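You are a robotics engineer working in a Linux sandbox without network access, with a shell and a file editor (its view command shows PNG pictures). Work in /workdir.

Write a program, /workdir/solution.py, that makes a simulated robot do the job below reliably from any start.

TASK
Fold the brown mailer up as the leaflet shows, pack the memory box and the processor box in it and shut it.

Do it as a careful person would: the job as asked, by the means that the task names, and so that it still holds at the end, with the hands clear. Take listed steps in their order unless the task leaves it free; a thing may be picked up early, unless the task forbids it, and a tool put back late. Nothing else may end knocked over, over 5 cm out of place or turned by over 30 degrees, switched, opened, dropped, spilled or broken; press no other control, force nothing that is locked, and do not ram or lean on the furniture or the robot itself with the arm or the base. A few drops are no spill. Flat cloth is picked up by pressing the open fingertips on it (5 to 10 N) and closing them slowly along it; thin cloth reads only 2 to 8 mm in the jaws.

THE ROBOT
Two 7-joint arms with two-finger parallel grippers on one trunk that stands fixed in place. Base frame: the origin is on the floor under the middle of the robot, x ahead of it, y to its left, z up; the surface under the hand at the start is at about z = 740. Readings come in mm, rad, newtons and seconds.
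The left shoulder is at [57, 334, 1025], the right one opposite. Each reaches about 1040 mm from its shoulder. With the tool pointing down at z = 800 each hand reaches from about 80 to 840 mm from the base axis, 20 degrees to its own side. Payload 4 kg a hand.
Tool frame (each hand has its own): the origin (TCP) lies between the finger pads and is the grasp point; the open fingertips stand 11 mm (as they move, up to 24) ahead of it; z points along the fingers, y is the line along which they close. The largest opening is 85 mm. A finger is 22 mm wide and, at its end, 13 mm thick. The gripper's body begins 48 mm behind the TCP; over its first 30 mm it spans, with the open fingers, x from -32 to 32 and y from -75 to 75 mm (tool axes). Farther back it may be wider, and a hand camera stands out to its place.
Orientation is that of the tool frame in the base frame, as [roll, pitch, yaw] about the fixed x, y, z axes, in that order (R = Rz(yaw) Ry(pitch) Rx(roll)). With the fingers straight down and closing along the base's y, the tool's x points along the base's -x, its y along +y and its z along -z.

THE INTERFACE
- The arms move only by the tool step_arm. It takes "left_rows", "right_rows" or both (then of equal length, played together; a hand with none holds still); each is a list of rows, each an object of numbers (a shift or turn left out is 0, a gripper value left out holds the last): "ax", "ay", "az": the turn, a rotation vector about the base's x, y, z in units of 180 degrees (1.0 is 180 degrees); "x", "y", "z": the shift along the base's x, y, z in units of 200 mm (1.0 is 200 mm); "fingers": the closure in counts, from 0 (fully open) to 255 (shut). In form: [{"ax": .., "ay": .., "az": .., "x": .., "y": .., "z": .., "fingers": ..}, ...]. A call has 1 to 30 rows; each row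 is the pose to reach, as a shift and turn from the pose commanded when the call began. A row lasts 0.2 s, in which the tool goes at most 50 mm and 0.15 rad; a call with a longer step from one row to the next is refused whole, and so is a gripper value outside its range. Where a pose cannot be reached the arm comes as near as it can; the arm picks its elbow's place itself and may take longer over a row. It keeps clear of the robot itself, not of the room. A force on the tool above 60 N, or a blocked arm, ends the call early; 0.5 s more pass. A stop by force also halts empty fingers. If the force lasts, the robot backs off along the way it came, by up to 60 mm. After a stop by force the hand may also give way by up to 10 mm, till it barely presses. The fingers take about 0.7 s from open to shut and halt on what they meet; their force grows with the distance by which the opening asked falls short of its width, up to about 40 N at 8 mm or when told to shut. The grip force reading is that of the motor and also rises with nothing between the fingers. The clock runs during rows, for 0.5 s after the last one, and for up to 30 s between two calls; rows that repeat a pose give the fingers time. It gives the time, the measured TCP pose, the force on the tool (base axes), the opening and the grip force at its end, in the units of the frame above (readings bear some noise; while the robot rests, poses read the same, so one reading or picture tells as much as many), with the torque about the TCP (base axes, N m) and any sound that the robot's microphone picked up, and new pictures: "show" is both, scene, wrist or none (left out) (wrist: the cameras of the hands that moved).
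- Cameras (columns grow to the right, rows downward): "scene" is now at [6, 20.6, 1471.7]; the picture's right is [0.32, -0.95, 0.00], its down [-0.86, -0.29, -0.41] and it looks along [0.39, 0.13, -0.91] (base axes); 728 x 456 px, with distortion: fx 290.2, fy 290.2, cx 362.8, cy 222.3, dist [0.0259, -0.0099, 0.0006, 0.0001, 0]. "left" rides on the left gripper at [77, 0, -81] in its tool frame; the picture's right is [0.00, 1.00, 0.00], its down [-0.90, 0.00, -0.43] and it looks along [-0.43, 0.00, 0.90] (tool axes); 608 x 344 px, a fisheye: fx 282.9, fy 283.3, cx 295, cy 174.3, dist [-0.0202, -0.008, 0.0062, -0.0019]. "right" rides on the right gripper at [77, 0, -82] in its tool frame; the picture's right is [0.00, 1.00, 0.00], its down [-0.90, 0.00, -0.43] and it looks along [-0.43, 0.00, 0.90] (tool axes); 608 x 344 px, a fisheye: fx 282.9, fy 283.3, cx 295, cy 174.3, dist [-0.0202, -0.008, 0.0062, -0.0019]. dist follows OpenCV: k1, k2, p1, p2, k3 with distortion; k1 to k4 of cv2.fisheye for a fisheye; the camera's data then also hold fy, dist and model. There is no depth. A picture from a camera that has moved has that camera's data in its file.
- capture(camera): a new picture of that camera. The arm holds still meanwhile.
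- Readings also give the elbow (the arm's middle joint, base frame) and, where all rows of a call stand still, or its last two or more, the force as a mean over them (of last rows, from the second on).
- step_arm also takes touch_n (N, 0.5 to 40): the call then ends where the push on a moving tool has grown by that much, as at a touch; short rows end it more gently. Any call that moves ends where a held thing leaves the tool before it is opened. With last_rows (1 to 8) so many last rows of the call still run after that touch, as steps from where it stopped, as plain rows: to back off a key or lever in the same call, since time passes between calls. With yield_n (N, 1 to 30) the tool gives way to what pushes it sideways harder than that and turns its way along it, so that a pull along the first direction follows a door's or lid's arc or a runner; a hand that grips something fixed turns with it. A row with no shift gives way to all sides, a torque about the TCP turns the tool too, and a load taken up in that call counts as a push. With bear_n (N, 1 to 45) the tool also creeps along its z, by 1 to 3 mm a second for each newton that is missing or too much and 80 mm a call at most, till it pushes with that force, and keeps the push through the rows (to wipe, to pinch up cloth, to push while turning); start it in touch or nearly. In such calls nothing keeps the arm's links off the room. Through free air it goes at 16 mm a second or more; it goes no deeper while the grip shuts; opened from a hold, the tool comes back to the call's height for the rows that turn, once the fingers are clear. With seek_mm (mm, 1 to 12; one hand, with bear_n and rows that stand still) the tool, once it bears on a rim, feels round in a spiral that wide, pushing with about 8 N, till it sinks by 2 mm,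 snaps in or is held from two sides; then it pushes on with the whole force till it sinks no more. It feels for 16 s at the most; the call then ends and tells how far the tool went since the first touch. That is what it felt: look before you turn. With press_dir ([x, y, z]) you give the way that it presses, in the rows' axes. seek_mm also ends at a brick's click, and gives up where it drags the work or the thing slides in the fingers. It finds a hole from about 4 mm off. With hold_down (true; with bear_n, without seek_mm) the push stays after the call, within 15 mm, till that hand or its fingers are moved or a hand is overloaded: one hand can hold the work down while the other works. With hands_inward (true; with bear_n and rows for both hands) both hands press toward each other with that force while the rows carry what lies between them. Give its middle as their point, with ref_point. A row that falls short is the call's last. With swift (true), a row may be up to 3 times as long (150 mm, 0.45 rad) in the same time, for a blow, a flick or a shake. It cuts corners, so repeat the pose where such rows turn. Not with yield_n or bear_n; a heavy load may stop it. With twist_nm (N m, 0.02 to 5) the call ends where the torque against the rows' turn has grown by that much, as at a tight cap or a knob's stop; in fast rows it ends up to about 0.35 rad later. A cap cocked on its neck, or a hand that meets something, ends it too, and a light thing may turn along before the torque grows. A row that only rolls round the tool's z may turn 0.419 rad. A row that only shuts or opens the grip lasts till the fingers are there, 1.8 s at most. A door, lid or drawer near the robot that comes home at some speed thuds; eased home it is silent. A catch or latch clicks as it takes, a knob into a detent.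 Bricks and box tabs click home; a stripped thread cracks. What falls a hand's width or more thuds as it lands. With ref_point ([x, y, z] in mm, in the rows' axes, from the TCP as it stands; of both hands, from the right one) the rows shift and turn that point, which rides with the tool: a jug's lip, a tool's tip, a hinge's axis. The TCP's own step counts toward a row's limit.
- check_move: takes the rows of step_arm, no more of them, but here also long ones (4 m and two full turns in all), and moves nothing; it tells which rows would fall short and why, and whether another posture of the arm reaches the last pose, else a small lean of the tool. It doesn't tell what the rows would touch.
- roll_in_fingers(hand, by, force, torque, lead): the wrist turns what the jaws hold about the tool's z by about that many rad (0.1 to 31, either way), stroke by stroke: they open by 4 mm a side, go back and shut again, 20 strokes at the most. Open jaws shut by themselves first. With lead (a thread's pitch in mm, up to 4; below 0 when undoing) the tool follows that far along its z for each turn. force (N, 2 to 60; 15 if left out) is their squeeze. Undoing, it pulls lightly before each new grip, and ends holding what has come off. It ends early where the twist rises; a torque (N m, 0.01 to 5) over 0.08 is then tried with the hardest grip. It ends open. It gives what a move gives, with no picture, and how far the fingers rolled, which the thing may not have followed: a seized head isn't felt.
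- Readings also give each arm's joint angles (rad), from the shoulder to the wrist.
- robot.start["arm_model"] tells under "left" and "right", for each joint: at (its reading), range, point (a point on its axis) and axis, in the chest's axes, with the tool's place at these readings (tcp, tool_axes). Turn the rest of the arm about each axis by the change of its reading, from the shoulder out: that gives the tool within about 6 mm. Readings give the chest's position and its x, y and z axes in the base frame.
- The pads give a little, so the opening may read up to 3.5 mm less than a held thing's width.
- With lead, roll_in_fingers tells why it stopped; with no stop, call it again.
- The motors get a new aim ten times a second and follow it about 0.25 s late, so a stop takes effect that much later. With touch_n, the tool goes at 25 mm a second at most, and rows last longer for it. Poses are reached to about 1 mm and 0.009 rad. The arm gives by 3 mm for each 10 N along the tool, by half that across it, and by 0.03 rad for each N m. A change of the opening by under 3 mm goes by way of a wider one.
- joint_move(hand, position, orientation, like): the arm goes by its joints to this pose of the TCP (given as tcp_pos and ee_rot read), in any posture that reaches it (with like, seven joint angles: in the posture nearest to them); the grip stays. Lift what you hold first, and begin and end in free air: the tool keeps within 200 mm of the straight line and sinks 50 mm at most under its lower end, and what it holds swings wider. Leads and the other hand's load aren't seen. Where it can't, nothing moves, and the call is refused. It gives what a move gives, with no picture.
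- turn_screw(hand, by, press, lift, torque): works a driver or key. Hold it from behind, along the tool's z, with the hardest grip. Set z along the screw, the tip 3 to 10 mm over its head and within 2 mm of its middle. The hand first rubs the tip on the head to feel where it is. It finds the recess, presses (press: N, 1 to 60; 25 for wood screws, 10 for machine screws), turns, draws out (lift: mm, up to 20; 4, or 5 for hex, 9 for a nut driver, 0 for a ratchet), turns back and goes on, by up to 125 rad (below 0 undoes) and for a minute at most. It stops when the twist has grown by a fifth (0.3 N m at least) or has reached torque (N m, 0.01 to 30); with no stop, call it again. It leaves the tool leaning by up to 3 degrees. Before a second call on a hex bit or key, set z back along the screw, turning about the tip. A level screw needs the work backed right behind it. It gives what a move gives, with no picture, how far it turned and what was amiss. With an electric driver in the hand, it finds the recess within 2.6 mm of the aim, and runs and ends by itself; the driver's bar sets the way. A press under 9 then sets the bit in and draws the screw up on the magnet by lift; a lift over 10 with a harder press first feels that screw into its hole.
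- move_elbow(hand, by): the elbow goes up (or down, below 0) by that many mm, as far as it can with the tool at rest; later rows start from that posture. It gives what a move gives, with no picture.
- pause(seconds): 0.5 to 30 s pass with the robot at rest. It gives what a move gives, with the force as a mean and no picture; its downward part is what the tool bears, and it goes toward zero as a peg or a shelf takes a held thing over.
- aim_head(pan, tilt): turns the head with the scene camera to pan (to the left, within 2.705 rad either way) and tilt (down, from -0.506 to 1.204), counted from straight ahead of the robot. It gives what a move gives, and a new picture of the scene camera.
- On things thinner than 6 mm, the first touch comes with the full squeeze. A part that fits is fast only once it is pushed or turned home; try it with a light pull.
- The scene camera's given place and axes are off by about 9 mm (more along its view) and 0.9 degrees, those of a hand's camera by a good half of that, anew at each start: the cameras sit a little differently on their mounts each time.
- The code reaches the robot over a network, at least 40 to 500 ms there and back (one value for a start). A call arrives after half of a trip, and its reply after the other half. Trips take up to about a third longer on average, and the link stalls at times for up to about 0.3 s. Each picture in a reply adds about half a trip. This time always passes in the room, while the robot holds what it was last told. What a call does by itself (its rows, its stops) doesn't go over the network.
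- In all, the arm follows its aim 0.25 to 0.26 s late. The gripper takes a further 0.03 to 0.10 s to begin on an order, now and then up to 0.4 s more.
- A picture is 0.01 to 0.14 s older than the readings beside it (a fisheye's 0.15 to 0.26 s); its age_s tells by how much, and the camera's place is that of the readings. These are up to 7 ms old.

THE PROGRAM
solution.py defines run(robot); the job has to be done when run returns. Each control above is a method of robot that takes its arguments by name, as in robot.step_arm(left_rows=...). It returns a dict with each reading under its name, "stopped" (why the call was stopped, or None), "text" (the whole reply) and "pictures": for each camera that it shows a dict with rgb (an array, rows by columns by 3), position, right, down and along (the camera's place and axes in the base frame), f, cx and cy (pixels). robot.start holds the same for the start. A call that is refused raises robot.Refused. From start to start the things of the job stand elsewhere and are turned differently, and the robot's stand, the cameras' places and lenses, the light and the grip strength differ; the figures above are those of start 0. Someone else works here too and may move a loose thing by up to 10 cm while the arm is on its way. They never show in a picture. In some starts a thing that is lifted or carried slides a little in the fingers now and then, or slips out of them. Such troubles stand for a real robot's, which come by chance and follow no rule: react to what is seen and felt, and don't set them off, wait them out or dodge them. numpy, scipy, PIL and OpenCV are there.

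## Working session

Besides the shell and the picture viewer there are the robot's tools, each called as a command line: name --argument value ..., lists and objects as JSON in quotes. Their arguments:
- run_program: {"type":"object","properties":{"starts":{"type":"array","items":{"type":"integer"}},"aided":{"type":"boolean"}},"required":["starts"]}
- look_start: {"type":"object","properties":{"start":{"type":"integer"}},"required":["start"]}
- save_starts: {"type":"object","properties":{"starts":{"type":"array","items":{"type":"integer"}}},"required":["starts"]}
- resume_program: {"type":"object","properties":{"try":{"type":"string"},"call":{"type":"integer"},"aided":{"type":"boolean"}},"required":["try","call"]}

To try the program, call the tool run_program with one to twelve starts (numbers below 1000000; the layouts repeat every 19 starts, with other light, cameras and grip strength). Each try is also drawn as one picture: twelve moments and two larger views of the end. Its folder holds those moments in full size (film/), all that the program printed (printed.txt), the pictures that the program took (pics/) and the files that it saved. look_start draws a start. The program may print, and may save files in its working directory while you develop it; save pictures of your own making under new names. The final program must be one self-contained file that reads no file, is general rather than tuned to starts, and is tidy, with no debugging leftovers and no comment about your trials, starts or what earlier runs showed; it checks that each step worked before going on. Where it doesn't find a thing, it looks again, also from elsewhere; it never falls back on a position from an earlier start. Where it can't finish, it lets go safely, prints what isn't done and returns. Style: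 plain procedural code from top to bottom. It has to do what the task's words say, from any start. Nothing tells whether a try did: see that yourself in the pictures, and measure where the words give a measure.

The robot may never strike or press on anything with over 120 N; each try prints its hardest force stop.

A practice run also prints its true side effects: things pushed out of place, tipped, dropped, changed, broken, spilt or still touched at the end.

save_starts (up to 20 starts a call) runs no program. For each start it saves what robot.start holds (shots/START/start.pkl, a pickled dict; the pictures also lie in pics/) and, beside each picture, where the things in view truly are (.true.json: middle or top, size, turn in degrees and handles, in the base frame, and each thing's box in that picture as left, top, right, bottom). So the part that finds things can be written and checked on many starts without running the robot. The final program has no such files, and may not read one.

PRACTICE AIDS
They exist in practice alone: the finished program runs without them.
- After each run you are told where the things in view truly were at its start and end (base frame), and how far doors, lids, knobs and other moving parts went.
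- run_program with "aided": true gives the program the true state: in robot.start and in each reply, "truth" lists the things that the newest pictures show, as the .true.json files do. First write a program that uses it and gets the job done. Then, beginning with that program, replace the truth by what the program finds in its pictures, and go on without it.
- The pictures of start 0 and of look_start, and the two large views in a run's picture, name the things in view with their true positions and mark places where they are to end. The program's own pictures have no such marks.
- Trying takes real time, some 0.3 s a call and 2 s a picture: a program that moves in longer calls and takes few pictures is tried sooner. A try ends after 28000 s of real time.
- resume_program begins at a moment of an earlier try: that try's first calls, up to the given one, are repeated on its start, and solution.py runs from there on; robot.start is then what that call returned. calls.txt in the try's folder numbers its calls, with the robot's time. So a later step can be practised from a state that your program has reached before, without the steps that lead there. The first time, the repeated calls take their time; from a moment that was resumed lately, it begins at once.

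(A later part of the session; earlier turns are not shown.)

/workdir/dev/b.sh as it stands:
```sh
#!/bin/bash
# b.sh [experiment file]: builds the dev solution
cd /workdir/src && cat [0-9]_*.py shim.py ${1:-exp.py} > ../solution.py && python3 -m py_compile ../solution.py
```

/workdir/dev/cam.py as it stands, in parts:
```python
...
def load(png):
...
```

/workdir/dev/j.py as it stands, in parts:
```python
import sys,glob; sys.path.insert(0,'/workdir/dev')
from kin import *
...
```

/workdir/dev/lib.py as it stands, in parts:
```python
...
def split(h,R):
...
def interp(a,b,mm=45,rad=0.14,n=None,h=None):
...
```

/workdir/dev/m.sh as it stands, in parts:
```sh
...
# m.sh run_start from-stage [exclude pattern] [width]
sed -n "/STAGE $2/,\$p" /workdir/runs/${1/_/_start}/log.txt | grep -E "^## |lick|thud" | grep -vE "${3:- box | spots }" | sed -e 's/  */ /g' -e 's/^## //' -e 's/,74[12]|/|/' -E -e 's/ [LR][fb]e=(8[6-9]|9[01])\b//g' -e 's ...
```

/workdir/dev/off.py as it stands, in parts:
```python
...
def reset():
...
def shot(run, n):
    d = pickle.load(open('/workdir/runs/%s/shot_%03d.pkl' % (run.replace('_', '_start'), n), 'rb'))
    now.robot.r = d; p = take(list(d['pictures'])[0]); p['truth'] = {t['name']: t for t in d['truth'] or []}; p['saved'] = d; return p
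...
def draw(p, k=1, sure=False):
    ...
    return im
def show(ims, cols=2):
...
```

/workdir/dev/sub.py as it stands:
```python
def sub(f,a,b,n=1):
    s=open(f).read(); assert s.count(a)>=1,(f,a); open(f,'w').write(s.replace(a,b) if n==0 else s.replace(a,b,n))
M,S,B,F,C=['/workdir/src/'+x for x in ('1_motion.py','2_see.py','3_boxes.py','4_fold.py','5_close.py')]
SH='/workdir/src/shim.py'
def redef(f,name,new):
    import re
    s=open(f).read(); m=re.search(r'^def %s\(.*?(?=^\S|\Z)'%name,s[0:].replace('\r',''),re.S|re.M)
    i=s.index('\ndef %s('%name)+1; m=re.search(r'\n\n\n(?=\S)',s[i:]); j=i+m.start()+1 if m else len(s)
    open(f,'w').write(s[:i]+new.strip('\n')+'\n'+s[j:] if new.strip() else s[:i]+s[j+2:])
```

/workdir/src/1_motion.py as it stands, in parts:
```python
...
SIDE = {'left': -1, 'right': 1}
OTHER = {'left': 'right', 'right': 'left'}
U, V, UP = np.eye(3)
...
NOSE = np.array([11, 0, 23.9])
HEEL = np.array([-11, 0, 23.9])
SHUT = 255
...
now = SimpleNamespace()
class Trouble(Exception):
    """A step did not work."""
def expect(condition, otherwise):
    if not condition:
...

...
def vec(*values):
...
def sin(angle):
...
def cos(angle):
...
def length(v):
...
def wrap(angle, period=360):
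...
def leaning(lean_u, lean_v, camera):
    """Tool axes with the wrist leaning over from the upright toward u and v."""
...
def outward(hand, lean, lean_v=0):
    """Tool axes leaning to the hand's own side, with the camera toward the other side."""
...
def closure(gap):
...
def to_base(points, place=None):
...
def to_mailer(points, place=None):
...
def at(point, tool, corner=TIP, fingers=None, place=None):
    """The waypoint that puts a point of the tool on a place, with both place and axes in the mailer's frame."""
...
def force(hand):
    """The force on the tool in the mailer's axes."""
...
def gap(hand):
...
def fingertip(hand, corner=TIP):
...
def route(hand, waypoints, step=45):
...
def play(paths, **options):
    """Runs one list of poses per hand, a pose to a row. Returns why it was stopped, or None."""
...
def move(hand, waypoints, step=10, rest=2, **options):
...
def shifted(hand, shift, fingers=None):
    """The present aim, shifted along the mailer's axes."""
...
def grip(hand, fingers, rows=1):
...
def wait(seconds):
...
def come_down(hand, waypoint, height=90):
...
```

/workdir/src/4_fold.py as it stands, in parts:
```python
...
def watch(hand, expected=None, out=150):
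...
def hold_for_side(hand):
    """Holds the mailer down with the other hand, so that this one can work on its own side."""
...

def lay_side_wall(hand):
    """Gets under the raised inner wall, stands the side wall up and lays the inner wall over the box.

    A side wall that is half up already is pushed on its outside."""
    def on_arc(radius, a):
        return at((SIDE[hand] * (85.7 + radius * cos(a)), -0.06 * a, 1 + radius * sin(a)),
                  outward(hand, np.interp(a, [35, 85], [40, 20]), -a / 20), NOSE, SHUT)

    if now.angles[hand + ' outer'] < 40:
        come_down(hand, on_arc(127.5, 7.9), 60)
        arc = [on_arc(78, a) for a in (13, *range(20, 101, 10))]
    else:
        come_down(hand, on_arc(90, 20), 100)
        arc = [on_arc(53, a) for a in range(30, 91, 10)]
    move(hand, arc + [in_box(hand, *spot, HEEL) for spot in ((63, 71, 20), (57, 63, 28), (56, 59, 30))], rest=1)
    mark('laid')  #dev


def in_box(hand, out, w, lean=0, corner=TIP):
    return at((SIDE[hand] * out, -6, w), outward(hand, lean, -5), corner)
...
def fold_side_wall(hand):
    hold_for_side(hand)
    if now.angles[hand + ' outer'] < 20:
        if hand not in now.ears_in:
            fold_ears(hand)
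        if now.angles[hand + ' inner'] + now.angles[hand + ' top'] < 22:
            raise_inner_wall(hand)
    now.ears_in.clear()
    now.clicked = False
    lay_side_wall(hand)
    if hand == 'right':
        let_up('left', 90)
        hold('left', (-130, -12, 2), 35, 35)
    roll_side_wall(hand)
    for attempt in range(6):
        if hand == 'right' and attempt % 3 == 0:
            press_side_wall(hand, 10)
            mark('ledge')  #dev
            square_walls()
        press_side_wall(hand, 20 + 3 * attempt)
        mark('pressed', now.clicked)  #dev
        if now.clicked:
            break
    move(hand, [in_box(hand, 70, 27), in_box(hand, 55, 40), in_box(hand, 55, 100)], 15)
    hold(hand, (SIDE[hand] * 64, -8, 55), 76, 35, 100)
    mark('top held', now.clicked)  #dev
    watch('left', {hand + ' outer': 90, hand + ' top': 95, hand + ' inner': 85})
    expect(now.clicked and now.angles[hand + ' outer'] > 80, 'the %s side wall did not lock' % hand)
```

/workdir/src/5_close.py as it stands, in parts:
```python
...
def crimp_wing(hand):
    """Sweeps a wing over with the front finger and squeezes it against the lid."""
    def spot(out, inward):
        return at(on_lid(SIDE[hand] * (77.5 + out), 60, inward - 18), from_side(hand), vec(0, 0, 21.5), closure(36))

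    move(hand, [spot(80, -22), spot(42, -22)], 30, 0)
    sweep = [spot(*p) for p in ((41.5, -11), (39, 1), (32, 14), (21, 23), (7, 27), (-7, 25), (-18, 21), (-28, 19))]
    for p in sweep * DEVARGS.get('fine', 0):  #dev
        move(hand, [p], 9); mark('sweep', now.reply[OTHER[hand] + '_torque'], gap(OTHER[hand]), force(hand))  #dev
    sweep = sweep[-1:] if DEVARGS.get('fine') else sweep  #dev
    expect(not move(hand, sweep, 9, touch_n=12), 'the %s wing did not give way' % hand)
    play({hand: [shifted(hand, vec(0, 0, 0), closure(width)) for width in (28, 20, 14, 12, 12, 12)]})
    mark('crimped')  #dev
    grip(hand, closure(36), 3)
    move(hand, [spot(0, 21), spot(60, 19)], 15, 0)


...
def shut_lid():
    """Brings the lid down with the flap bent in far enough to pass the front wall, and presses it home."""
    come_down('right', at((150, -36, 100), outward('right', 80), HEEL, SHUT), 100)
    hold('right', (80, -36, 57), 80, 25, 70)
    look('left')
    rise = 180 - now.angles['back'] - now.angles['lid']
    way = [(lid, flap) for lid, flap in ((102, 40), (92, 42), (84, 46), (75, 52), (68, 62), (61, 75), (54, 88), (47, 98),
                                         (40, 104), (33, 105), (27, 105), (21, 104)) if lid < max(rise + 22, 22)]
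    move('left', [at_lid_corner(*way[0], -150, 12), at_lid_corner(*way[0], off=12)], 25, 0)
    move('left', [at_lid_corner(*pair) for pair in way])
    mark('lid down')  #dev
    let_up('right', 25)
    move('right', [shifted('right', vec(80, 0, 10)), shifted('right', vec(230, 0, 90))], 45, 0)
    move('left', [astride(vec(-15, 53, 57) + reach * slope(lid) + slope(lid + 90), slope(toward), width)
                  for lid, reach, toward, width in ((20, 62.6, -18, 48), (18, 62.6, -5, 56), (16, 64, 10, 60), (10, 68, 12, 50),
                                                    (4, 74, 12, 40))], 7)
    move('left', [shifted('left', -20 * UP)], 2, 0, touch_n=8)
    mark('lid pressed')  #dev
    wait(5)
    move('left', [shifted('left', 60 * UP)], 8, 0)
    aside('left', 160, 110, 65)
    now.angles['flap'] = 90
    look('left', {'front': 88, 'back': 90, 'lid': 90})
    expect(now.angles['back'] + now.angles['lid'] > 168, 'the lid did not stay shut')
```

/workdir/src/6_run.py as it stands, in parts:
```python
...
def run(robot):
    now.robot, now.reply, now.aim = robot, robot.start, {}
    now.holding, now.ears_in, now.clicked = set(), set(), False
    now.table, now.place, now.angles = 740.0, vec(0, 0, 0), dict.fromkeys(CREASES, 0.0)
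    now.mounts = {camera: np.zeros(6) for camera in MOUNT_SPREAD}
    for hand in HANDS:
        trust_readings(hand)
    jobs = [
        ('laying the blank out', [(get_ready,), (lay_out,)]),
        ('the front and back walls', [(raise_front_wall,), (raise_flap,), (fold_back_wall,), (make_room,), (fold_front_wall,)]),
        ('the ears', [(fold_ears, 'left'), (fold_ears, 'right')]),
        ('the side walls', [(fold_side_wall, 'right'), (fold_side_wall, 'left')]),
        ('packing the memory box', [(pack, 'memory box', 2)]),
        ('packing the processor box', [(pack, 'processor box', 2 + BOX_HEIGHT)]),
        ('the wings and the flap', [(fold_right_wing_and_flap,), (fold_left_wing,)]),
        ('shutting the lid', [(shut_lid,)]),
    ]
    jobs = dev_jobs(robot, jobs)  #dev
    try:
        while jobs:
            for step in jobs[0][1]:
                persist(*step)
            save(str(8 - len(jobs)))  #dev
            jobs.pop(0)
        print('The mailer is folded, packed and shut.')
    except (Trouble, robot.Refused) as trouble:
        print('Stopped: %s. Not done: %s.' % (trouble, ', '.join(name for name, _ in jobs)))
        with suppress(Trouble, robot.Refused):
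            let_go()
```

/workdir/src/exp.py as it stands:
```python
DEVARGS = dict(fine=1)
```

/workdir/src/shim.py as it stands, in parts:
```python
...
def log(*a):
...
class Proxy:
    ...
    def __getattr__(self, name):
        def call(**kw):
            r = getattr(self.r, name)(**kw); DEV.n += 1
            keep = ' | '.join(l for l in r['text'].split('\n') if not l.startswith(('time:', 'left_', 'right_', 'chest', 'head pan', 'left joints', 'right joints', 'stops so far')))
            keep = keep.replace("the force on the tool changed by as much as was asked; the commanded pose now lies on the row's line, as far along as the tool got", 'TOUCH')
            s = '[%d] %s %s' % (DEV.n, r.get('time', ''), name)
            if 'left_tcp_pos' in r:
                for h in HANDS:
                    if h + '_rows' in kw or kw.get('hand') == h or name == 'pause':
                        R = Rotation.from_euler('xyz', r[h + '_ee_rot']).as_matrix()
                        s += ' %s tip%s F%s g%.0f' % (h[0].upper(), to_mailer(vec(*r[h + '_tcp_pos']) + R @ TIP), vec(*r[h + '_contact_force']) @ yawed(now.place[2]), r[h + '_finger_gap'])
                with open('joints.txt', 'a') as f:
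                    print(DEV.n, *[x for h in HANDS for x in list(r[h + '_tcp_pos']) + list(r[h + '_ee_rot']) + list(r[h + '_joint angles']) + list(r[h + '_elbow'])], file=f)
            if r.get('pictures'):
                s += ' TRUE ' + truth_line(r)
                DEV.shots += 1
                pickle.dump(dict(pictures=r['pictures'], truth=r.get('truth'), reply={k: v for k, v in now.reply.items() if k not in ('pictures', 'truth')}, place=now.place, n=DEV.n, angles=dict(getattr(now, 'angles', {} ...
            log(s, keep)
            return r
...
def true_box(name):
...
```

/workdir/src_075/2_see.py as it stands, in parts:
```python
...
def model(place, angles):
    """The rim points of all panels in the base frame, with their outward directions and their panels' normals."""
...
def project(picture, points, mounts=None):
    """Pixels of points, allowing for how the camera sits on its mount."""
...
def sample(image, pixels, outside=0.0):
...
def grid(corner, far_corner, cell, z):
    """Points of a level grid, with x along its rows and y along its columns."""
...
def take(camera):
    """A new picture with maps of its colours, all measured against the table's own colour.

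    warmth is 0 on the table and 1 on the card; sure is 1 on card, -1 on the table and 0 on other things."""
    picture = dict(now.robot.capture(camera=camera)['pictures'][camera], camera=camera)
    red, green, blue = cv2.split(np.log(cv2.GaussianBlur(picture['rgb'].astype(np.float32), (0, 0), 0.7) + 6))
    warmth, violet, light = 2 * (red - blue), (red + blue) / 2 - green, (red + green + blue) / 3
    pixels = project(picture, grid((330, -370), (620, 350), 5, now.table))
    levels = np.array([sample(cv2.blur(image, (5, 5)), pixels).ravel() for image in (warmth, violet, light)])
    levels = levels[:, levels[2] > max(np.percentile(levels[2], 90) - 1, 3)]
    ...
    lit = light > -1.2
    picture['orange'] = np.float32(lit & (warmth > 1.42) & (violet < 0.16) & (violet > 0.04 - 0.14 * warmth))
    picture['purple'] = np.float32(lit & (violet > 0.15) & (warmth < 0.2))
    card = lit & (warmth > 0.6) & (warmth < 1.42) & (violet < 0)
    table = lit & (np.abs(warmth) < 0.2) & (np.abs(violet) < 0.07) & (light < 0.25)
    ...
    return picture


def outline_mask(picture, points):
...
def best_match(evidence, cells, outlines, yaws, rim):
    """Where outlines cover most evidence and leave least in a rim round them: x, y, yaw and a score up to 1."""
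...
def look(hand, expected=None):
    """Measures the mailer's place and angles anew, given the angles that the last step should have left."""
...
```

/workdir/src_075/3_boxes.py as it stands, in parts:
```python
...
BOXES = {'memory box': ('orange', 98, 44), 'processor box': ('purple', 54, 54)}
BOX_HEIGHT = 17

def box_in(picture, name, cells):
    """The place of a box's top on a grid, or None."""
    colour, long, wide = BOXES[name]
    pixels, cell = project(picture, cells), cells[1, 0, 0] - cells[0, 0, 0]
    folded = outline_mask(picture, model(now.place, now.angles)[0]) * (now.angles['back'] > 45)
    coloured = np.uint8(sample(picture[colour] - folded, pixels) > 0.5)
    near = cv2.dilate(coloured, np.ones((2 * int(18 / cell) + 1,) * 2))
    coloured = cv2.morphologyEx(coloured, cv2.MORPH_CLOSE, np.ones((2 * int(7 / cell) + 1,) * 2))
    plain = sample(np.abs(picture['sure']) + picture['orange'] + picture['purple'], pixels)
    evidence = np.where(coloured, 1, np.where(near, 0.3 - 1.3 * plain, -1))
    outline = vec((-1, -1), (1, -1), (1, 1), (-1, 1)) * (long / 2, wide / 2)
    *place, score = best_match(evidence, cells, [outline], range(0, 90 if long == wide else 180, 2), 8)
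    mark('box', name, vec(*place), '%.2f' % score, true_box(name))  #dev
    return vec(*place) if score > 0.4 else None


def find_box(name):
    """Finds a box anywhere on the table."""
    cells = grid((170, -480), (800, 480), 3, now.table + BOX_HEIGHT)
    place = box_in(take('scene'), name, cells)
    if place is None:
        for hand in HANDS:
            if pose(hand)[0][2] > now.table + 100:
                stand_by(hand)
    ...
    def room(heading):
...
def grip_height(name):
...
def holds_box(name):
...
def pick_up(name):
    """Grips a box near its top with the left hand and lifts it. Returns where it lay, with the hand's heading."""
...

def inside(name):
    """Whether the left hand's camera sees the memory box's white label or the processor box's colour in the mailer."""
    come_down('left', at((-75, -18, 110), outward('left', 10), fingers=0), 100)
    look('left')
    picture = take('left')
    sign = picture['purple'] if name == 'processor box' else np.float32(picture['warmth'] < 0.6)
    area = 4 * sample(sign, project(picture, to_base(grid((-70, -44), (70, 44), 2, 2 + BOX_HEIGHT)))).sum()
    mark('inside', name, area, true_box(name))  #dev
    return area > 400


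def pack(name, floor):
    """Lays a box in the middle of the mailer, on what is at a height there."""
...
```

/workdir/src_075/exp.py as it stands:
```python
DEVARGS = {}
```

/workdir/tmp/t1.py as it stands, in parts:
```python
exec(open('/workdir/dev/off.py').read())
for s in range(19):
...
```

View /workdir/tmp/a.png

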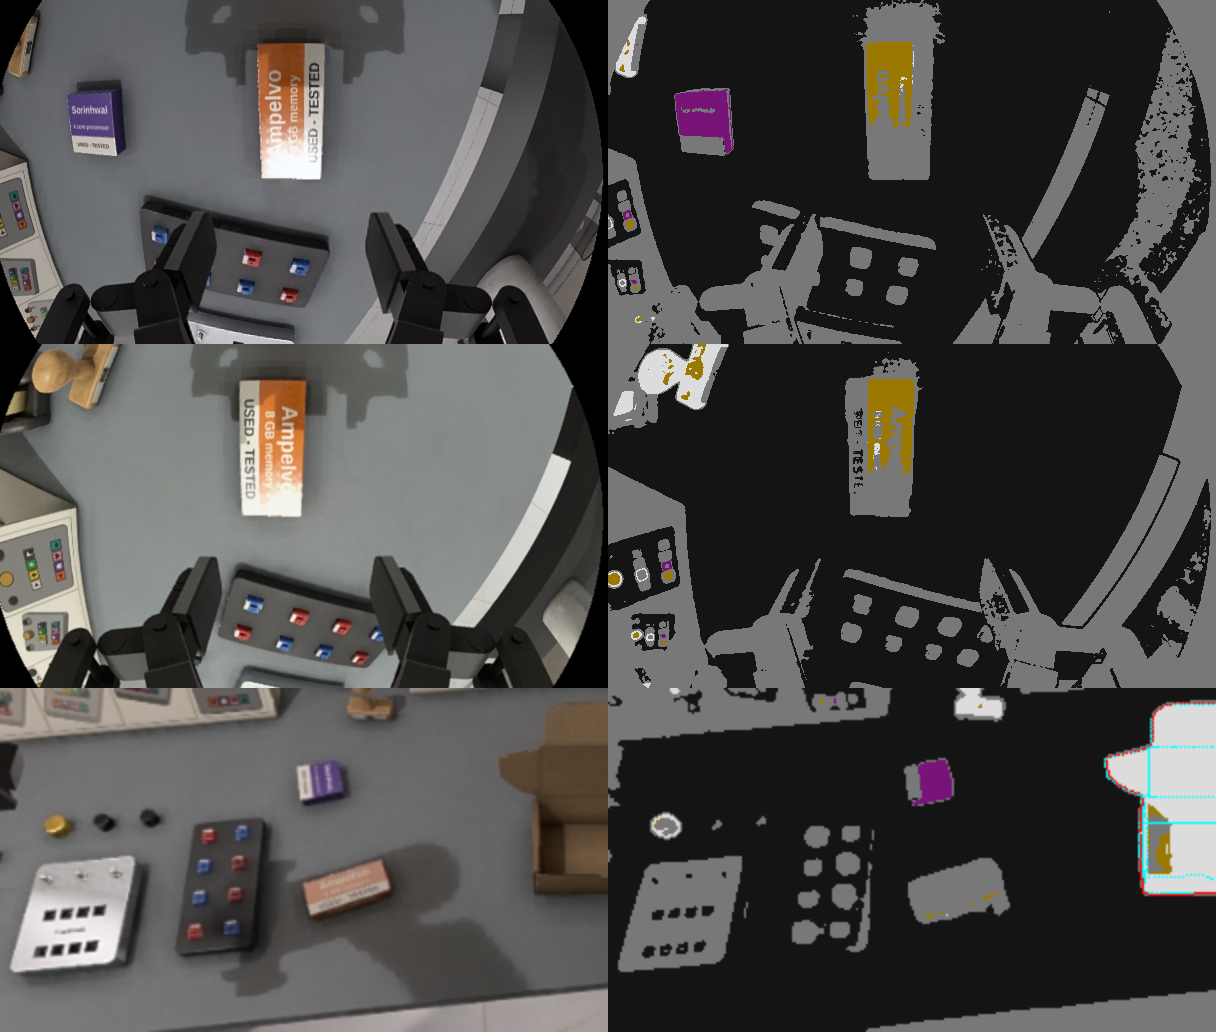

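```bash
cd /workdir; cat > tmp/tb.py <<'E'
import sys,re; sys.path.insert(0,'/workdir/dev')
exec(open('/workdir/dev/off.py').read())
reset(); out=[]
for d in sorted(glob.glob('/workdir/runs/07[457]_*')+glob.glob('/workdir/runs/07[89]_*')+glob.glob('/workdir/runs/08*')):
    run=os.path.basename(d).replace('_start','_')
    for n,name in re.findall(r'## \[(\d+)\] box (\w+ box)',open(d+'/log.txt').read()):
        f=d+'/shot_%03d.pkl'%int(n); s=pickle.load(open(f,'rb'))
        if not s['truth']: continue
        now.mounts=s['mounts']; now.place=s['place']; now.angles=s['angles']; now.table=s['table']
        p=shot(run,int(n)); t=p['truth'].get(name)
        got=[]
        def mark(tag,nm,pl,sc,*a): got[:]=[pl,float(sc)]
        if p['camera']=='scene': cells=grid((170,-480),(800,480),3,now.table+17)
        else:
            c=np.array(s['reply']['left_tcp_pos'][:2])+35*Rotation.from_euler('xyz',s['reply']['left_ee_rot']).as_matrix()[:2,0]; cells=grid(c-150,c+150,1.5,now.table+18)
        box_in(p,name,cells)
        if t is None: out.append((run,n,name[:3],p['camera'][0],got[1],-1,0)); continue
        out.append((run,n,name[:3],p['camera'][0],got[1],length(got[0][:2]-t['centre'][:2]),wrap(got[0][2]-t['yaw'],180 if name[0]=='m' else 90)))
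for cam in 'sl':
    for b in ('mem','pro'):
        o=[x for x in out if x[2]==b and x[3]==cam and x[5]>=0]
        print(cam,b,len(o),'score',np.percentile([x[4] for x in o],[0,10,50]).round(2).tolist(),'err',np.percentile([x[5] for x in o],[50,90,100]),'yaw',np.percentile([abs(x[6]) for x in o],[50,90,100]))
        print('   ',[(x[0],x[1],x[4],round(x[5]),round(x[6])) for x in o if x[4]<0.5 or x[5]>(25 if cam=='s' else 5)])
print('unseen',[x[:5] for x in out if x[5]<0])
E
python3 tmp/tb.py; cat > tmp/t.py <<'E'
import sys; sys.path.insert(0,'/workdir/dev')
exec(open('/workdir/dev/off.py').read())
reset()
for run,n,pts in (('077_8',325,[(275,235),(262,238),(285,228),(270,245),(370,200),(250,260)]),('077_8',330,[(280,100),(275,135),(275,160),(315,165),(290,25)]),('077_4',279,[(290,140),(290,160),(45,25),(90,20)])):
    p=shot(run,n); r,g,b=cv2.split(np.log(cv2.GaussianBlur(p['rgb'].astype(np.float32),(0,0),0.7)+6)); v=(r+b)/2-g; v-=np.median(v[p['sure']<0])
    print([(q,tuple(p['rgb'][q[1],q[0]].tolist()),round(float(p['warmth'][q[1],q[0]]),2),round(float(v[q[1],q[0]]),2),round(float(p['light'][q[1],q[0]]),2)) for q in pts])
E
python3 tmp/t.py
```

```text
s mem 89 score [-0.04, 0.2, 0.55] err [  7.3  20.4 490.9] yaw [ 3.  10.4 87. ]
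    [('074_10', '40', 0.49, 2, -9), ('074_10', '54', 0.48, 8, -2), ('075_1', '40', 0.45, 5, -1), ('075_10', '40', 0.49, 2, -9), ('075_10', '61', 0.49, 2, -4), ('075_14', '274', 0.23, 12, -15), ('075_18', '26', 0.45, 10, -12), ('075_2', '26', 0.19, 8, 27), ('075_2', '29', 0.36, 2, -5), ('075_2', '48', 0.36, 1, -5), ('075_2', '51', 0.35, 2, -5), ('075_2', '70', 0.33, 17, 1), ('075_2', '73', 0.34, 17, 1), ('075_2', '295', 0.17, 31, 87), ('075_2', '297', 0.32, 17, 1), ('075_9', '302', 0.44, 21, 17), ('077_0', '26', 0.44, 6, 2), ('077_14', '315', 0.2, 7, -15), ('077_15', '270', 0.04, 266, -40), ('077_17', '323', 0.16, 25, 22), ('077_8', '26', 0.07, 22, -4), ('077_8', '29', 0.2, 20, 6), ('077_8', '46', 0.2, 20, 6), ('077_8', '49', 0.12, 20, 6), ('077_8', '66', 0.13, 22, 6), ('077_8', '69', 0.2, 22, -10), ('077_8', '323', -0.04, 491, 36), ('077_8', '325', 0.25, 24, -10)]
s pro 87 score [0.12, 0.41, 0.62] err [  8.1  12.1 348.7] yaw [ 4. 12. 32.]
    [('074_10', '298', 0.13, 161, 7), ('075_1', '309', 0.45, 12, 9), ('075_10', '350', 0.16, 166, 27), ('075_11', '309', 0.33, 11, -10), ('075_14', '298', 0.43, 10, 21), ('075_9', '325', 0.32, 13, -22), ('077_14', '340', 0.34, 21, 13), ('077_16', '336', 0.4, 9, -5), ('077_3', '340', 0.13, 224, 32), ('077_4', '299', 0.12, 349, -15), ('077_5', '360', 0.32, 8, 25), ('077_7', '333', 0.42, 10, 29), ('077_8', '350', 0.47, 12, 2)]
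l mem 50 score [-0.02, 0.54, 0.69] err [  2.   14.7 435.7] yaw [ 1.  2. 49.]
    [('075_13', '291', 0.65, 12, -1), ('075_18', '254', 0.75, 7, 0), ('075_2', '31', 0.37, 16, -1), ('075_2', '53', 0.36, 15, -1), ('075_2', '60', 0.61, 11, -1), ('075_2', '75', -0.02, 436, -49), ('075_2', '299', -0.02, 434, -49), ('077_17', '53', 0.55, 9, 1), ('077_17', '327', 0.42, 14, -4), ('077_4', '279', 0.6, 15, -3), ('077_8', '56', 0.64, 11, 0), ('077_8', '71', 0.56, 7, 0), ('077_8', '327', 0.55, 10, 0), ('077_8', '330', 0.65, 20, 0)]
l pro 45 score [0.32, 0.73, 0.78] err [ 1.3  2.6 14.6] yaw [ 1.  2. 28.]
    [('077_16', '343', 0.32, 15, 28)]
unseen [('075_2', '323', 'pro', 's', -0.1), ('077_17', '348', 'pro', 's', 0.13), ('077_5', '334', 'mem', 's', 0.04)]
[((275, 235), (166, 154, 144), 0.28, -0.01, 0.33), ((262, 238), (145, 134, 124), 0.3, -0.01, 0.27), ((285, 228), (173, 144, 129), 0.55, 0.03, 0.32), ((270, 245), (54, 51, 48), 0.21, -0.01, -0.68), ((370, 200), (38, 23, 10), 1.62, -0.07, -1.16), ((250, 260), (89, 88, 87), 0.04, -0.01, -0.15)]
[((280, 100), (171, 103, 60), 1.85, -0.0, 0.01), ((275, 135), (235, 209, 199), 0.43, 0.02, 0.63), ((275, 160), (247, 249, 249), 0.09, -0.01, 0.78), ((315, 165), (250, 252, 253), 0.08, -0.01, 0.79), ((290, 25), (56, 52, 50), 0.3, 0.01, -0.68)]
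[((290, 140), (249, 236, 218), 0.3, 0.01, 0.5), ((290, 160), (244, 245, 239), 0.07, 0.01, 0.54), ((45, 25), (182, 143, 91), 1.32, -0.07, -0.02), ((90, 20), (84, 62, 35), 1.58, -0.08, -0.82)]
```

```bash
cd /workdir; cat > /tmp/e.py <<'E'
import sys; sys.path.insert(0,'/workdir/dev')
from sub import *
sub(S,"""    picture['orange'] = np.float32(lit & (warmth > 1.42) & (violet < 0.16) & (violet > 0.04 - 0.14 * warmth))
    picture['purple'] = np.float32(lit & (violet > 0.15) & (warmth < 0.2))
""","""    glaring = (light > 0.1) & (warmth > 0.42) & (violet > 0)
    picture['orange'] = np.float32(lit & (violet < 0.16) & (glaring | (warmth > 1.42) & (violet > 0.04 - 0.14 * warmth)))
    picture['purple'] = np.float32(lit & (violet > np.where(light > 0, 0.07, 0.15)) & (warmth < 0.2))
""")
redef(B,'box_in','''
def box_in(picture, name, cells):
    """The place of a box's top on a grid, or None. A top shows its colour, a white label and often glare."""
    colour, long, wide = BOXES[name]
    pixels, cell = project(picture, cells), cells[1, 0, 0] - cells[0, 0, 0]

    def square(reach):
        return np.ones((2 * int(reach / cell) + 1,) * 2)

    folded = outline_mask(picture, model(now.place, now.angles)[0]) * (now.angles['back'] > 45)
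    coloured = np.uint8(sample(picture[colour] - folded, pixels) > 0.5)
    light = sample(picture['light'], pixels)
    plain = sample(np.abs(picture['sure']) + picture['orange'] + picture['purple'], pixels)
    near, top = cv2.dilate(coloured, square(18)), coloured
    for _ in range(int(long / 12)):
        top = top | cv2.dilate(top, square(6)) & (light > 0.22) & (plain < 0.9)
    top = cv2.morphologyEx(top, cv2.MORPH_CLOSE, square(7))
    evidence = np.where(top, 1, np.where(near & (light > -0.55), 0.3 - 1.3 * plain, -1))
    outline = vec((-1, -1), (1, -1), (1, 1), (-1, 1)) * (long / 2, wide / 2)
    *place, score = best_match(evidence, cells, [outline], range(0, 90 if long == wide else 180, 2), 8)
    mark('box', name, vec(*place), '%.2f' % score, true_box(name))  #dev
    return vec(*place) if score > 0.4 else None
''')
E
python3 /tmp/e.py; python3 tmp/tb.py
```

```text
s mem 89 score [0.04, 0.67, 0.75] err [  3.   12.8 276.2] yaw [ 2.   4.2 79. ]
    [('075_14', '274', 0.62, 262, -77), ('075_2', '295', 0.41, 24, 63), ('075_9', '302', 0.73, 276, 1), ('077_14', '315', 0.63, 269, -79), ('077_15', '270', 0.04, 266, -40), ('077_17', '323', 0.22, 34, -68)]
s pro 87 score [0.12, 0.37, 0.76] err [  3.2  15.7 348.7] yaw [ 2.   9.8 41. ]
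    [('074_10', '298', 0.13, 163, 7), ('074_6', '336', 0.44, 13, -34), ('075_1', '309', 0.26, 19, 33), ('075_10', '350', 0.17, 166, 27), ('075_11', '309', 0.31, 30, -32), ('075_14', '298', 0.26, 15, -3), ('075_9', '325', 0.33, 18, -4), ('077_14', '340', 0.2, 17, -11), ('077_16', '336', 0.39, 164, 15), ('077_3', '340', 0.13, 224, 32), ('077_4', '299', 0.12, 349, -15), ('077_5', '360', 0.47, 14, -41)]
l mem 50 score [-0.02, 0.76, 0.92] err [  1.3   6.1 485.6] yaw [ 1.  1. 63.]
    [('075_18', '254', 0.87, 6, 0), ('075_2', '31', 0.43, 15, -1), ('075_2', '33', 0.74, 6, -1), ('075_2', '53', 0.42, 15, -1), ('075_2', '75', -0.02, 486, 63), ('075_2', '299', -0.02, 262, -49)]
l pro 45 score [0.81, 0.84, 0.92] err [1.  1.9 2.8] yaw [1.  2.6 3. ]
    []
unseen [('075_2', '323', 'pro', 's', -0.1), ('077_17', '348', 'pro', 's', 0.13), ('077_5', '334', 'mem', 's', 0.03)]
```

```bash
cd /workdir; cat > tmp/t.py <<'E'
import sys; sys.path.insert(0,'/workdir/dev')
exec(open('/workdir/dev/off.py').read())
reset(); ims=[]
for run,n in (('075_14',274),('075_9',302),('075_2',31),('075_2',75)):
    s=pickle.load(open('/workdir/runs/%s/shot_%03d.pkl'%(run.replace('_','_start'),n),'rb')); now.mounts=s['mounts']; now.place=s['place']; now.angles=s['angles']
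    p=shot(run,n)
    a,b=p['rgb'].copy(),draw(p,1,True)
    if a.shape[1]>608:
        pl=box_in(p,'memory box',grid((170,-480),(800,480),3,757)); q=project(p,vec(*pl[:2],757)); cv2.circle(a,tuple(np.int32(q)),5,(0,255,0)); print(pl)
        a,b=[cv2.resize(x[110:282,70:374],None,fx=1.6,fy=1.6) for x in (a,b)]
    else: a,b=[cv2.resize(x,None,fx=.8,fy=.8) for x in (a,b)]
    ims+=[a,b]
show(ims)
E
python3 tmp/t.py
```

```text
[722. 441.   4.]
[728. 450.   4.]
```

View /workdir/tmp/a.png

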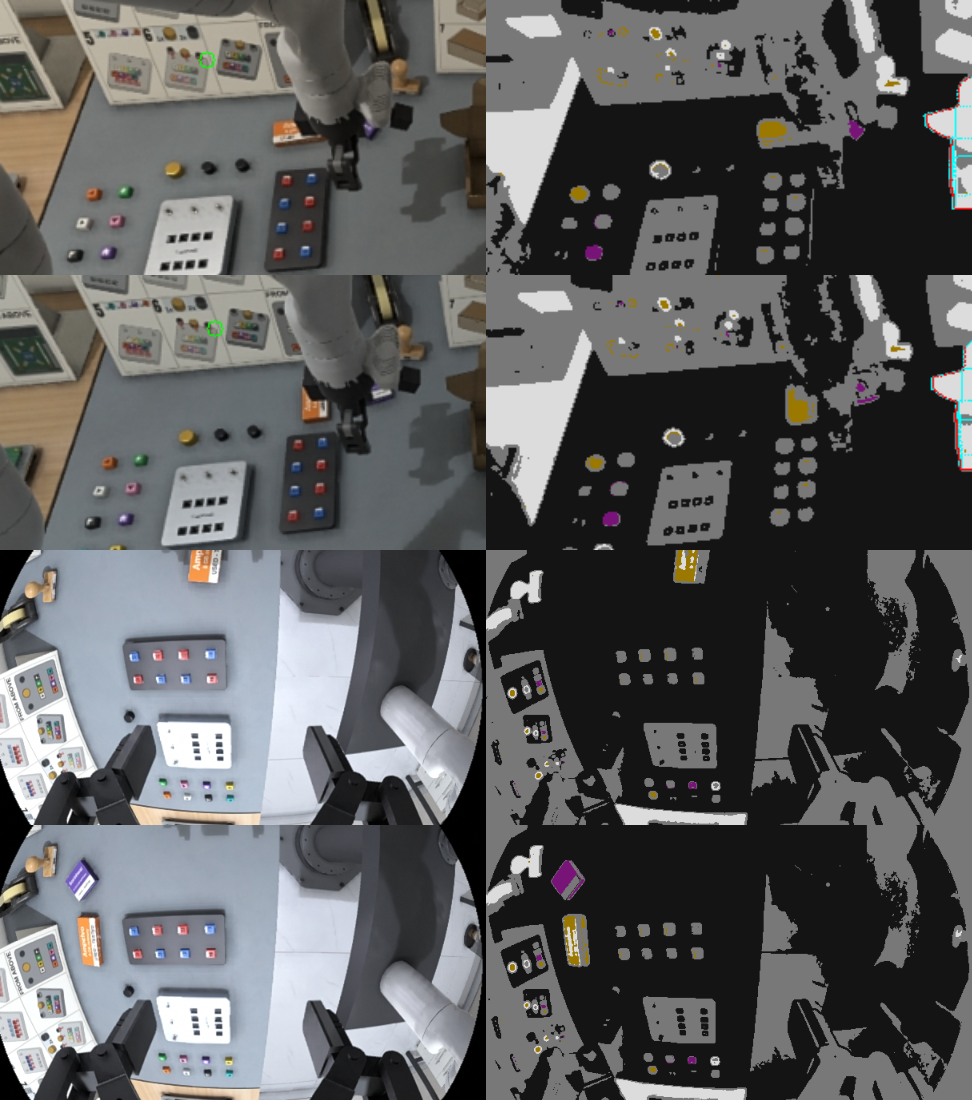

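```bash
cd /workdir; cat > /tmp/e.py <<'E'
import sys; sys.path.insert(0,'/workdir/dev')
from sub import *
sub(B,"""    mark('box', name, vec(*place), '%.2f' % score, true_box(name))  #dev
    return vec(*place) if score > 0.4 else None
""","""    share = coloured[(np.abs(to_mailer(cells, place)[..., :2]) < (long / 2, wide / 2)).all(-1)].mean()
    mark('box', name, vec(*place), '%.2f' % score, '%.2f' % share, true_box(name))  #dev
    return vec(*place) if score > 0.45 and share > 0.2 else None
""")
E
python3 /tmp/e.py; sed -i -e 's/def mark(tag,nm,pl,sc,\*a): got\[:\]=\[pl,float(sc)\]/def mark(tag,nm,pl,sc,sh,*a): got[:]=[pl,float(sc),float(sh)]/' -e "s/180 if name\[0\]=='m' else 90)))/180 if name[0]=='m' else 90),got[2]))/" -e "s/round(x\[5\]),round(x\[6\])) for x in o if x\[4\]<0.5 or x\[5\]>(25 if cam=='s' else 5)/round(x[5]),x[7]) for x in o if x[4]>0.45 and (x[7]<0.27 or x[5]>(25 if cam=='s' else 5))/" tmp/tb.py; python3 tmp/tb.py
cat > tmp/ti.py <<'E'
import sys,re; sys.path.insert(0,'/workdir/dev')
exec(open('/workdir/dev/off.py').read())
reset()
for d in sorted(glob.glob('/workdir/runs/07[457]_*')):
    run=os.path.basename(d).replace('_start','_'); o=run
    for n,name,area in re.findall(r'## \[(\d+)\] inside (\w+ box) (\S+)',open(d+'/log.txt').read()):
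        if float(area)<100: continue
        s=pickle.load(open(d+'/shot_%03d.pkl'%int(n),'rb')); now.mounts=s['mounts']; now.place=s['place']; now.angles=s['angles']; now.table=s['table']
        p=shot(run,int(n)); t=p['truth'].get(name)
        h=2+17*(1+(name[0]=='p'))
        cells=grid((-76,-46),(76,46),2,h)
        sign=p['purple'] if name[0]=='p' else np.float32(p['warmth']<0.6)
        pts=cells[sample(sign,project(p,to_base(cells)))>0.5]
        lo,hi=np.percentile(pts,[2,98],axis=0)
        o+=' | %s %d true%s mid%s ext%s'%(name[:3],4*len(pts),to_mailer(t['centre'])[:2].round(),((lo+hi)/2)[:2].round(),(hi-lo)[:2].round())
    print(re.sub(r'\.(?=[ \]])| +(?= )','',o))
E
python3 tmp/ti.py
```

```text
s mem 89 score [0.04, 0.67, 0.75] err [  3.   12.8 276.2] yaw [ 2.   4.2 79. ]
    [('075_14', '274', 0.62, 262, 0.0), ('075_9', '302', 0.73, 276, 0.0), ('077_14', '315', 0.63, 269, 0.0)]
s pro 87 score [0.12, 0.37, 0.76] err [  3.2  15.7 348.7] yaw [ 2.   9.8 41. ]
    []
l mem 50 score [-0.02, 0.76, 0.92] err [  1.3   6.1 485.6] yaw [ 1.  1. 63.]
    [('075_18', '254', 0.87, 6, 0.72), ('075_2', '33', 0.74, 6, 0.37)]
l pro 45 score [0.81, 0.84, 0.92] err [1.  1.9 2.8] yaw [1.  2.6 3. ]
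    [('077_16', '343', 0.89, 2, 0.2)]
unseen [('075_2', '323', 'pro', 's', -0.1), ('077_17', '348', 'pro', 's', 0.13), ('077_5', '334', 'mem', 's', 0.03)]
074_10 | mem 1316 true[-11 -4] mid[-11 -16] ext[94 21] | pro 1876 true[-10 -3] mid[-18 -4] ext[36 52]
074_12
074_6 | mem 1296 true[-11 -4] mid[-11 1] ext[93 33] | pro 1860 true[-7 -3] mid[-15 -4] ext[34 52]
075_1 | mem 1260 true[-7 -5] mid[ -8 -20] ext[95 12] | pro 1800 true[-12 -5] mid[-3 -5] ext[34 54]
075_10 | mem 1192 true[-8 -4] mid[ -8 -21] ext[92 10] | pro 1900 true[-12 0] mid[-20 -2] ext[36 52]
075_11 | mem 1320 true[-10 -5] mid[-10 -20] ext[93 12] | pro 1724 true[-11 -4] mid[-11 5] ext[50 34]
075_12 | mem 1360 true[-9 -4] mid[-10 -20] ext[92 12] | pro 2024 true[-10 -4] mid[-10 -12] ext[52 36]
075_13 | mem 1208 true[-20 -5] mid[-19 -11] ext[94 30] | pro 1964 true[-12 -3] mid[-4 -2] ext[36 52]
075_14 | mem 1136 true[-9 -2] mid[ -9 -18] ext[90 12] | pro 1888 true[-12 -4] mid[-12 -12] ext[52 36]
075_15
075_18 | mem 1296 true[-10 -5] mid[-10 12] ext[92 12] | pro 1928 true[-13 -4] mid[-12 4] ext[52 36]
075_2 | mem 1296 true[-8 -4] mid[ -7 -21] ext[94 14] | pro 1844 true[-10 -6] mid[ 0 -5] ext[36 54]
075_9 | mem 1256 true[-7 -1] mid[ -8 -18] ext[95 12] | pro 1844 true[-9 -2] mid[-10 6] ext[52 36]
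077_0
077_14 | mem 1140 true[-8 -2] mid[ -9 -18] ext[91 12] | pro 1872 true[-8 -4] mid[-10 -12] ext[52 36]
077_15 | mem 1276 true[-8 -5] mid[ -9 -20] ext[93 12] | pro 1908 true[-11 -3] mid[-20 -2] ext[36 52]
077_16 | mem 1284 true[-7 -6] mid[-8 0] ext[95 32] | pro 1832 true[-13 -2] mid[-12 6] ext[52 36]
077_17 | mem 1268 true[-13 -4] mid[-14 -9] ext[92 33] | pro 1784 true[-13 -2] mid[-6 -2] ext[36 52]
077_3 | mem 1240 true[-11 -4] mid[-12 -20] ext[92 12] | pro 1908 true[-12 -3] mid[-4 -4] ext[36 52]
077_4 | mem 1328 true[-22 -3] mid[-21 3] ext[94 34] | pro 1924 true[-11 -3] mid[-12 6] ext[52 36]
077_5 | mem 1272 true[-7 -5] mid[-9 12] ext[94 12] | pro 1892 true[-12 -5] mid[-4 -6] ext[36 52]
077_7 | mem 1244 true[-5 -4] mid[ -7 -20] ext[94 12] | pro 1932 true[-12 -0] mid[-12 -8] ext[52 36]
077_8 | mem 1092 true[-28 -4] mid[-24 -10] ext[87 31] | pro 1860 true[-11 -2] mid[-2 -2] ext[36 52]
```

```bash
cd /workdir; cat > /tmp/e.py <<'E'
import sys; sys.path.insert(0,'/workdir/dev')
from sub import *
sub(B,"score > 0.45 and share > 0.2","score > 0.45 and share > 0.1")
redef(B,'inside','''
def inside(name):
    """Where along the mailer the memory box's white label or the processor box's colour shows in it, or None."""
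    come_down('left', at((-75, -18, 110), outward('left', 10), fingers=0), 100)
    look('left')
    picture = take('left')
    sign = picture['purple'] if name == 'processor box' else np.float32(picture['warmth'] < 0.6)
    cells = grid((-76, -44), (76, 44), 2, 2 + BOX_HEIGHT)
    points = cells[sample(sign, project(picture, to_base(cells))) > 0.5]
    mark('inside', name, 4 * len(points), np.percentile(points[:, 0], [2, 98]) if len(points) else '', true_box(name))  #dev
    return np.percentile(points[:, 0], [2, 98]).mean() if len(points) > 100 else None
''')
redef(B,'pack','''
def upright(u, v, w, fingers=None):
    return at((u, v, w), leaning(0, 0, U), fingers=fingers)


def put_in(name, floor):
    """Fetches a box and lowers it into the mailer as far as the fingers have room."""
    move('left', [upright(-250, -20, 105)], 45, 0)
    now.boxes[name] = find_box(name)
    pick_up(name)
    come_down('left', upright(-190, -20, 70), 45)
    if holds_box(name):
        move('left', [upright(-180, -20, 95), upright(-120, -20, 95), upright(-10, -20, 85)], 35)
    if holds_box(name):
        low = floor + grip_height(name)
        move('left', [upright(-10, -17, 58), upright(-10, -2, low + 22), upright(-10, 0, low + 14)], 7)
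        for above in (10, 6, 3, 0, -3):
            if force('left')[2] < 4:
                move('left', [upright(-10, 0, low + above)], rest=1)
        mark('lowered', fingertip('left'))  #dev
        grip('left', closure(BOXES[name][2] + 6))
        move('left', [upright(-10, 0, low + 22), upright(-10, -14, 65), upright(-10, -22, 100)], 10, 0)


def draw_to_middle(u, top):
    """Slides a box in the mailer by a fingertip on its top, out of the way of the wings."""
    come_down('left', upright(u, -4, top + 10, SHUT), 100)
    if move('left', [upright(u, -4, top - 4)], 3, 0, touch_n=4):
        move('left', [shifted('left', vec(-2 - u, 0, -1))], 3)
    mark('drawn', fingertip('left'))  #dev
    move('left', [shifted('left', 10 * UP), upright(-10, -20, 100)], 10, 0)


def pack(name, floor):
    """Lays a box in the middle of the mailer, on what is at a height there."""
    hold_for_side('left')
    for _ in range(7):
        u = inside(name)
        if u is None:
            put_in(name, floor)
        elif abs(u) > 64 - BOXES[name][1] / 2 - DEVARGS.get('nudge', 0):
            draw_to_middle(u, floor + BOX_HEIGHT)
        else:
            return
    raise Trouble('the %s did not get into the middle of the mailer' % name)
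''')
sub(M,"""            done += int(re.search(r'in row (\\d+)', now.reply['text'])[1]) - 1 - count
        elif now.reply['stopped']:
""","""            done += int(re.search(r'in row (\\d+)', now.reply['text'])[1]) - 1 - count
            return play({hand: route(hand, path[done:], 25) for hand, path in paths.items()}, **options)
        if now.reply['stopped']:
""")
redef(F,'lay_side_wall','''
def lay_side_wall(hand):
    """Gets under the raised inner wall, stands the side wall up and lays the inner wall over the box.

    A side wall that is half up already is pushed on its outside."""
    def on_arc(radius, a):
        return at((SIDE[hand] * (85.7 + radius * cos(a)), -0.06 * a, 1 + radius * sin(a)),
                  outward(hand, np.interp(a, [35, 85], [40, 20]), -a / 20), NOSE, SHUT)

    laying = [in_box(hand, *spot, HEEL) for spot in ((63, 71, 20), (57, 63, 28), (56, 59, 30))]
    if now.angles[hand + ' outer'] < 25:
        come_down(hand, on_arc(127.5, 7.9), 60)
        move(hand, [on_arc(78, a) for a in (13, *range(20, 101, 10))] + laying, rest=1)
    else:
        come_down(hand, on_arc(90, 20), 100)
        arc = [on_arc(53, a) for a in range(30, 81, 10)] + [on_arc(60, 84), on_arc(70, 88), on_arc(74, 100)]
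        expect(not move(hand, arc + laying, rest=1, touch_n=15), 'the %s side wall did not give way' % hand)
    mark('laid')  #dev
''')
sub(F,"if now.angles[hand + ' outer'] < 20:","if now.angles[hand + ' outer'] < 25:")
sub(F,"""    watch('left', {hand + ' outer': 90, hand + ' top': 95, hand + ' inner': 85})
    expect(now.clicked and now.angles[hand + ' outer'] > 80, 'the %s side wall did not lock' % hand)
""","""    expect(now.clicked, 'the %s side wall did not lock' % hand)
    now.angles.update({hand + ' outer': 90, hand + ' top': 95, hand + ' inner': 85})
    watch('left')
""")
sub(C,"""    for p in sweep * DEVARGS.get('fine', 0):  #dev
        move(hand, [p], 9); mark('sweep', now.reply[OTHER[hand] + '_torque'], gap(OTHER[hand]), force(hand))  #dev
    sweep = sweep[-1:] if DEVARGS.get('fine') else sweep  #dev
""","")
sub(C,"""    mark('lid pressed')  #dev
    wait(5)
""","""    mark('lid pressed')  #dev
    went_home = fingertip('left')[2] < 73
    wait(5)
""")
sub(C,"expect(now.angles['back'] + now.angles['lid'] > 168,","expect(went_home and now.angles['back'] + now.angles['lid'] > 168,")
E
python3 /tmp/e.py; cat src/6_run.py | head -22; grep -n "def look" -A22 src/2_see.py | head -30
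```

```text
# ---------------------------------------------------------------- the job

def persist(step, *arguments):
    """Runs a step. When it does not work, frees both hands, looks again and starts it anew."""
    for _ in range(4):
        try:
            return step(*arguments)
        except (Trouble, now.robot.Refused):
            mark('TROUBLE', sys.exc_info()[1])  #dev
            let_go()
            if step in (get_ready, lay_out):
                for hand in HANDS:
                    stand_by(hand)
            else:
                watch('left')
    return step(*arguments)


def get_ready():
    for hand in HANDS:
230:def look(hand, expected=None):
231-    """Measures the mailer's place and angles anew, given the angles that the last step should have left."""
232-    expected = expected or {}
233-    for _ in range(3):
234-        pictures = [take(hand), take('scene')]
235-        now.angles.update(expected)
236-        for name in 2 * list(expected):
237-            now.angles[name] = max(expected[name] + np.arange(-150, 70, 5.0), key=lambda angle: -1e9 if angle < -30 else
238-                                   cover(pictures, now.place, {**now.angles, name: angle}) - 6 * abs(angle - expected[name]))
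239-        agreement = fit(pictures, [name for name in CREASES if abs(now.angles[name]) > 3 or name in expected])
240-        seen(hand, agreement, expected)  #dev
241-        if agreement > 0.6:
242-            return
243-        now.angles.update(expected)
244-        for reach, turned in (110, 30), (36, 15), (12, 6):
245-            now.place = max((now.place + (x * reach, y * reach, yaw * turned)
246-                             for x in np.linspace(-1, 1, 7) for y in np.linspace(-1, 1, 7) for yaw in np.linspace(-1, 1, 5)),
247-                            key=lambda place: cover(pictures, place, now.angles))
248-    raise Trouble('the mailer does not look as it should')
249-
250-
251-def calibrate():
252-    """Finds how the cameras sit on their mounts, from pictures of the flat blank taken from several sides."""
```

```bash
cd /workdir; cat > /tmp/e.py <<'E'
import sys; sys.path.insert(0,'/workdir/dev')
from sub import *
sub(F,"""    expect(now.clicked, 'the %s side wall did not lock' % hand)
""","""    if not now.clicked:
        watch(hand, {hand + ' outer': 60, hand + ' top': 40, hand + ' inner': 70}, 235)
        raise Trouble('the %s side wall did not lock' % hand)
""")
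sub(B,"""        elif abs(u) > 64 - BOXES[name][1] / 2 - DEVARGS.get('nudge', 0):
            draw_to_middle(u, floor + BOX_HEIGHT)
""","""        elif abs(u) > 64 - BOXES[name][1] / 2:
            draw_to_middle(u, floor + BOX_HEIGHT)
        elif DEVARGS.pop('nudge', 0):  #dev
            draw_to_middle(u, floor + BOX_HEIGHT)  #dev
""")
E
python3 /tmp/e.py; echo "DEVARGS = dict(nudge=1)" > src/exp.py; bash dev/b.sh; cat > dev/final.sh <<'E'
#!/bin/bash
# builds the final program into $1 (default solution.py)
cd /workdir/src && cat [0-9]_*.py | grep -v '#dev$' > ../${1:-solution.py} && python3 -m py_compile ../${1:-solution.py} && grep -nE "DEV|mark\(|seen\(|save\(|dev" ../${1:-solution.py}
E
bash dev/final.sh tmp/final.py; wc -l tmp/final.py; python3 -m pyflakes tmp/final.py 2>&1 | head; df -h /workdir | tail -1; du -sh runs
```

```text
1279 tmp/final.py
python3.13: No module named pyflakes
/dev/vda        252G  6.1G   76G   8% /
4.7G	runs
```

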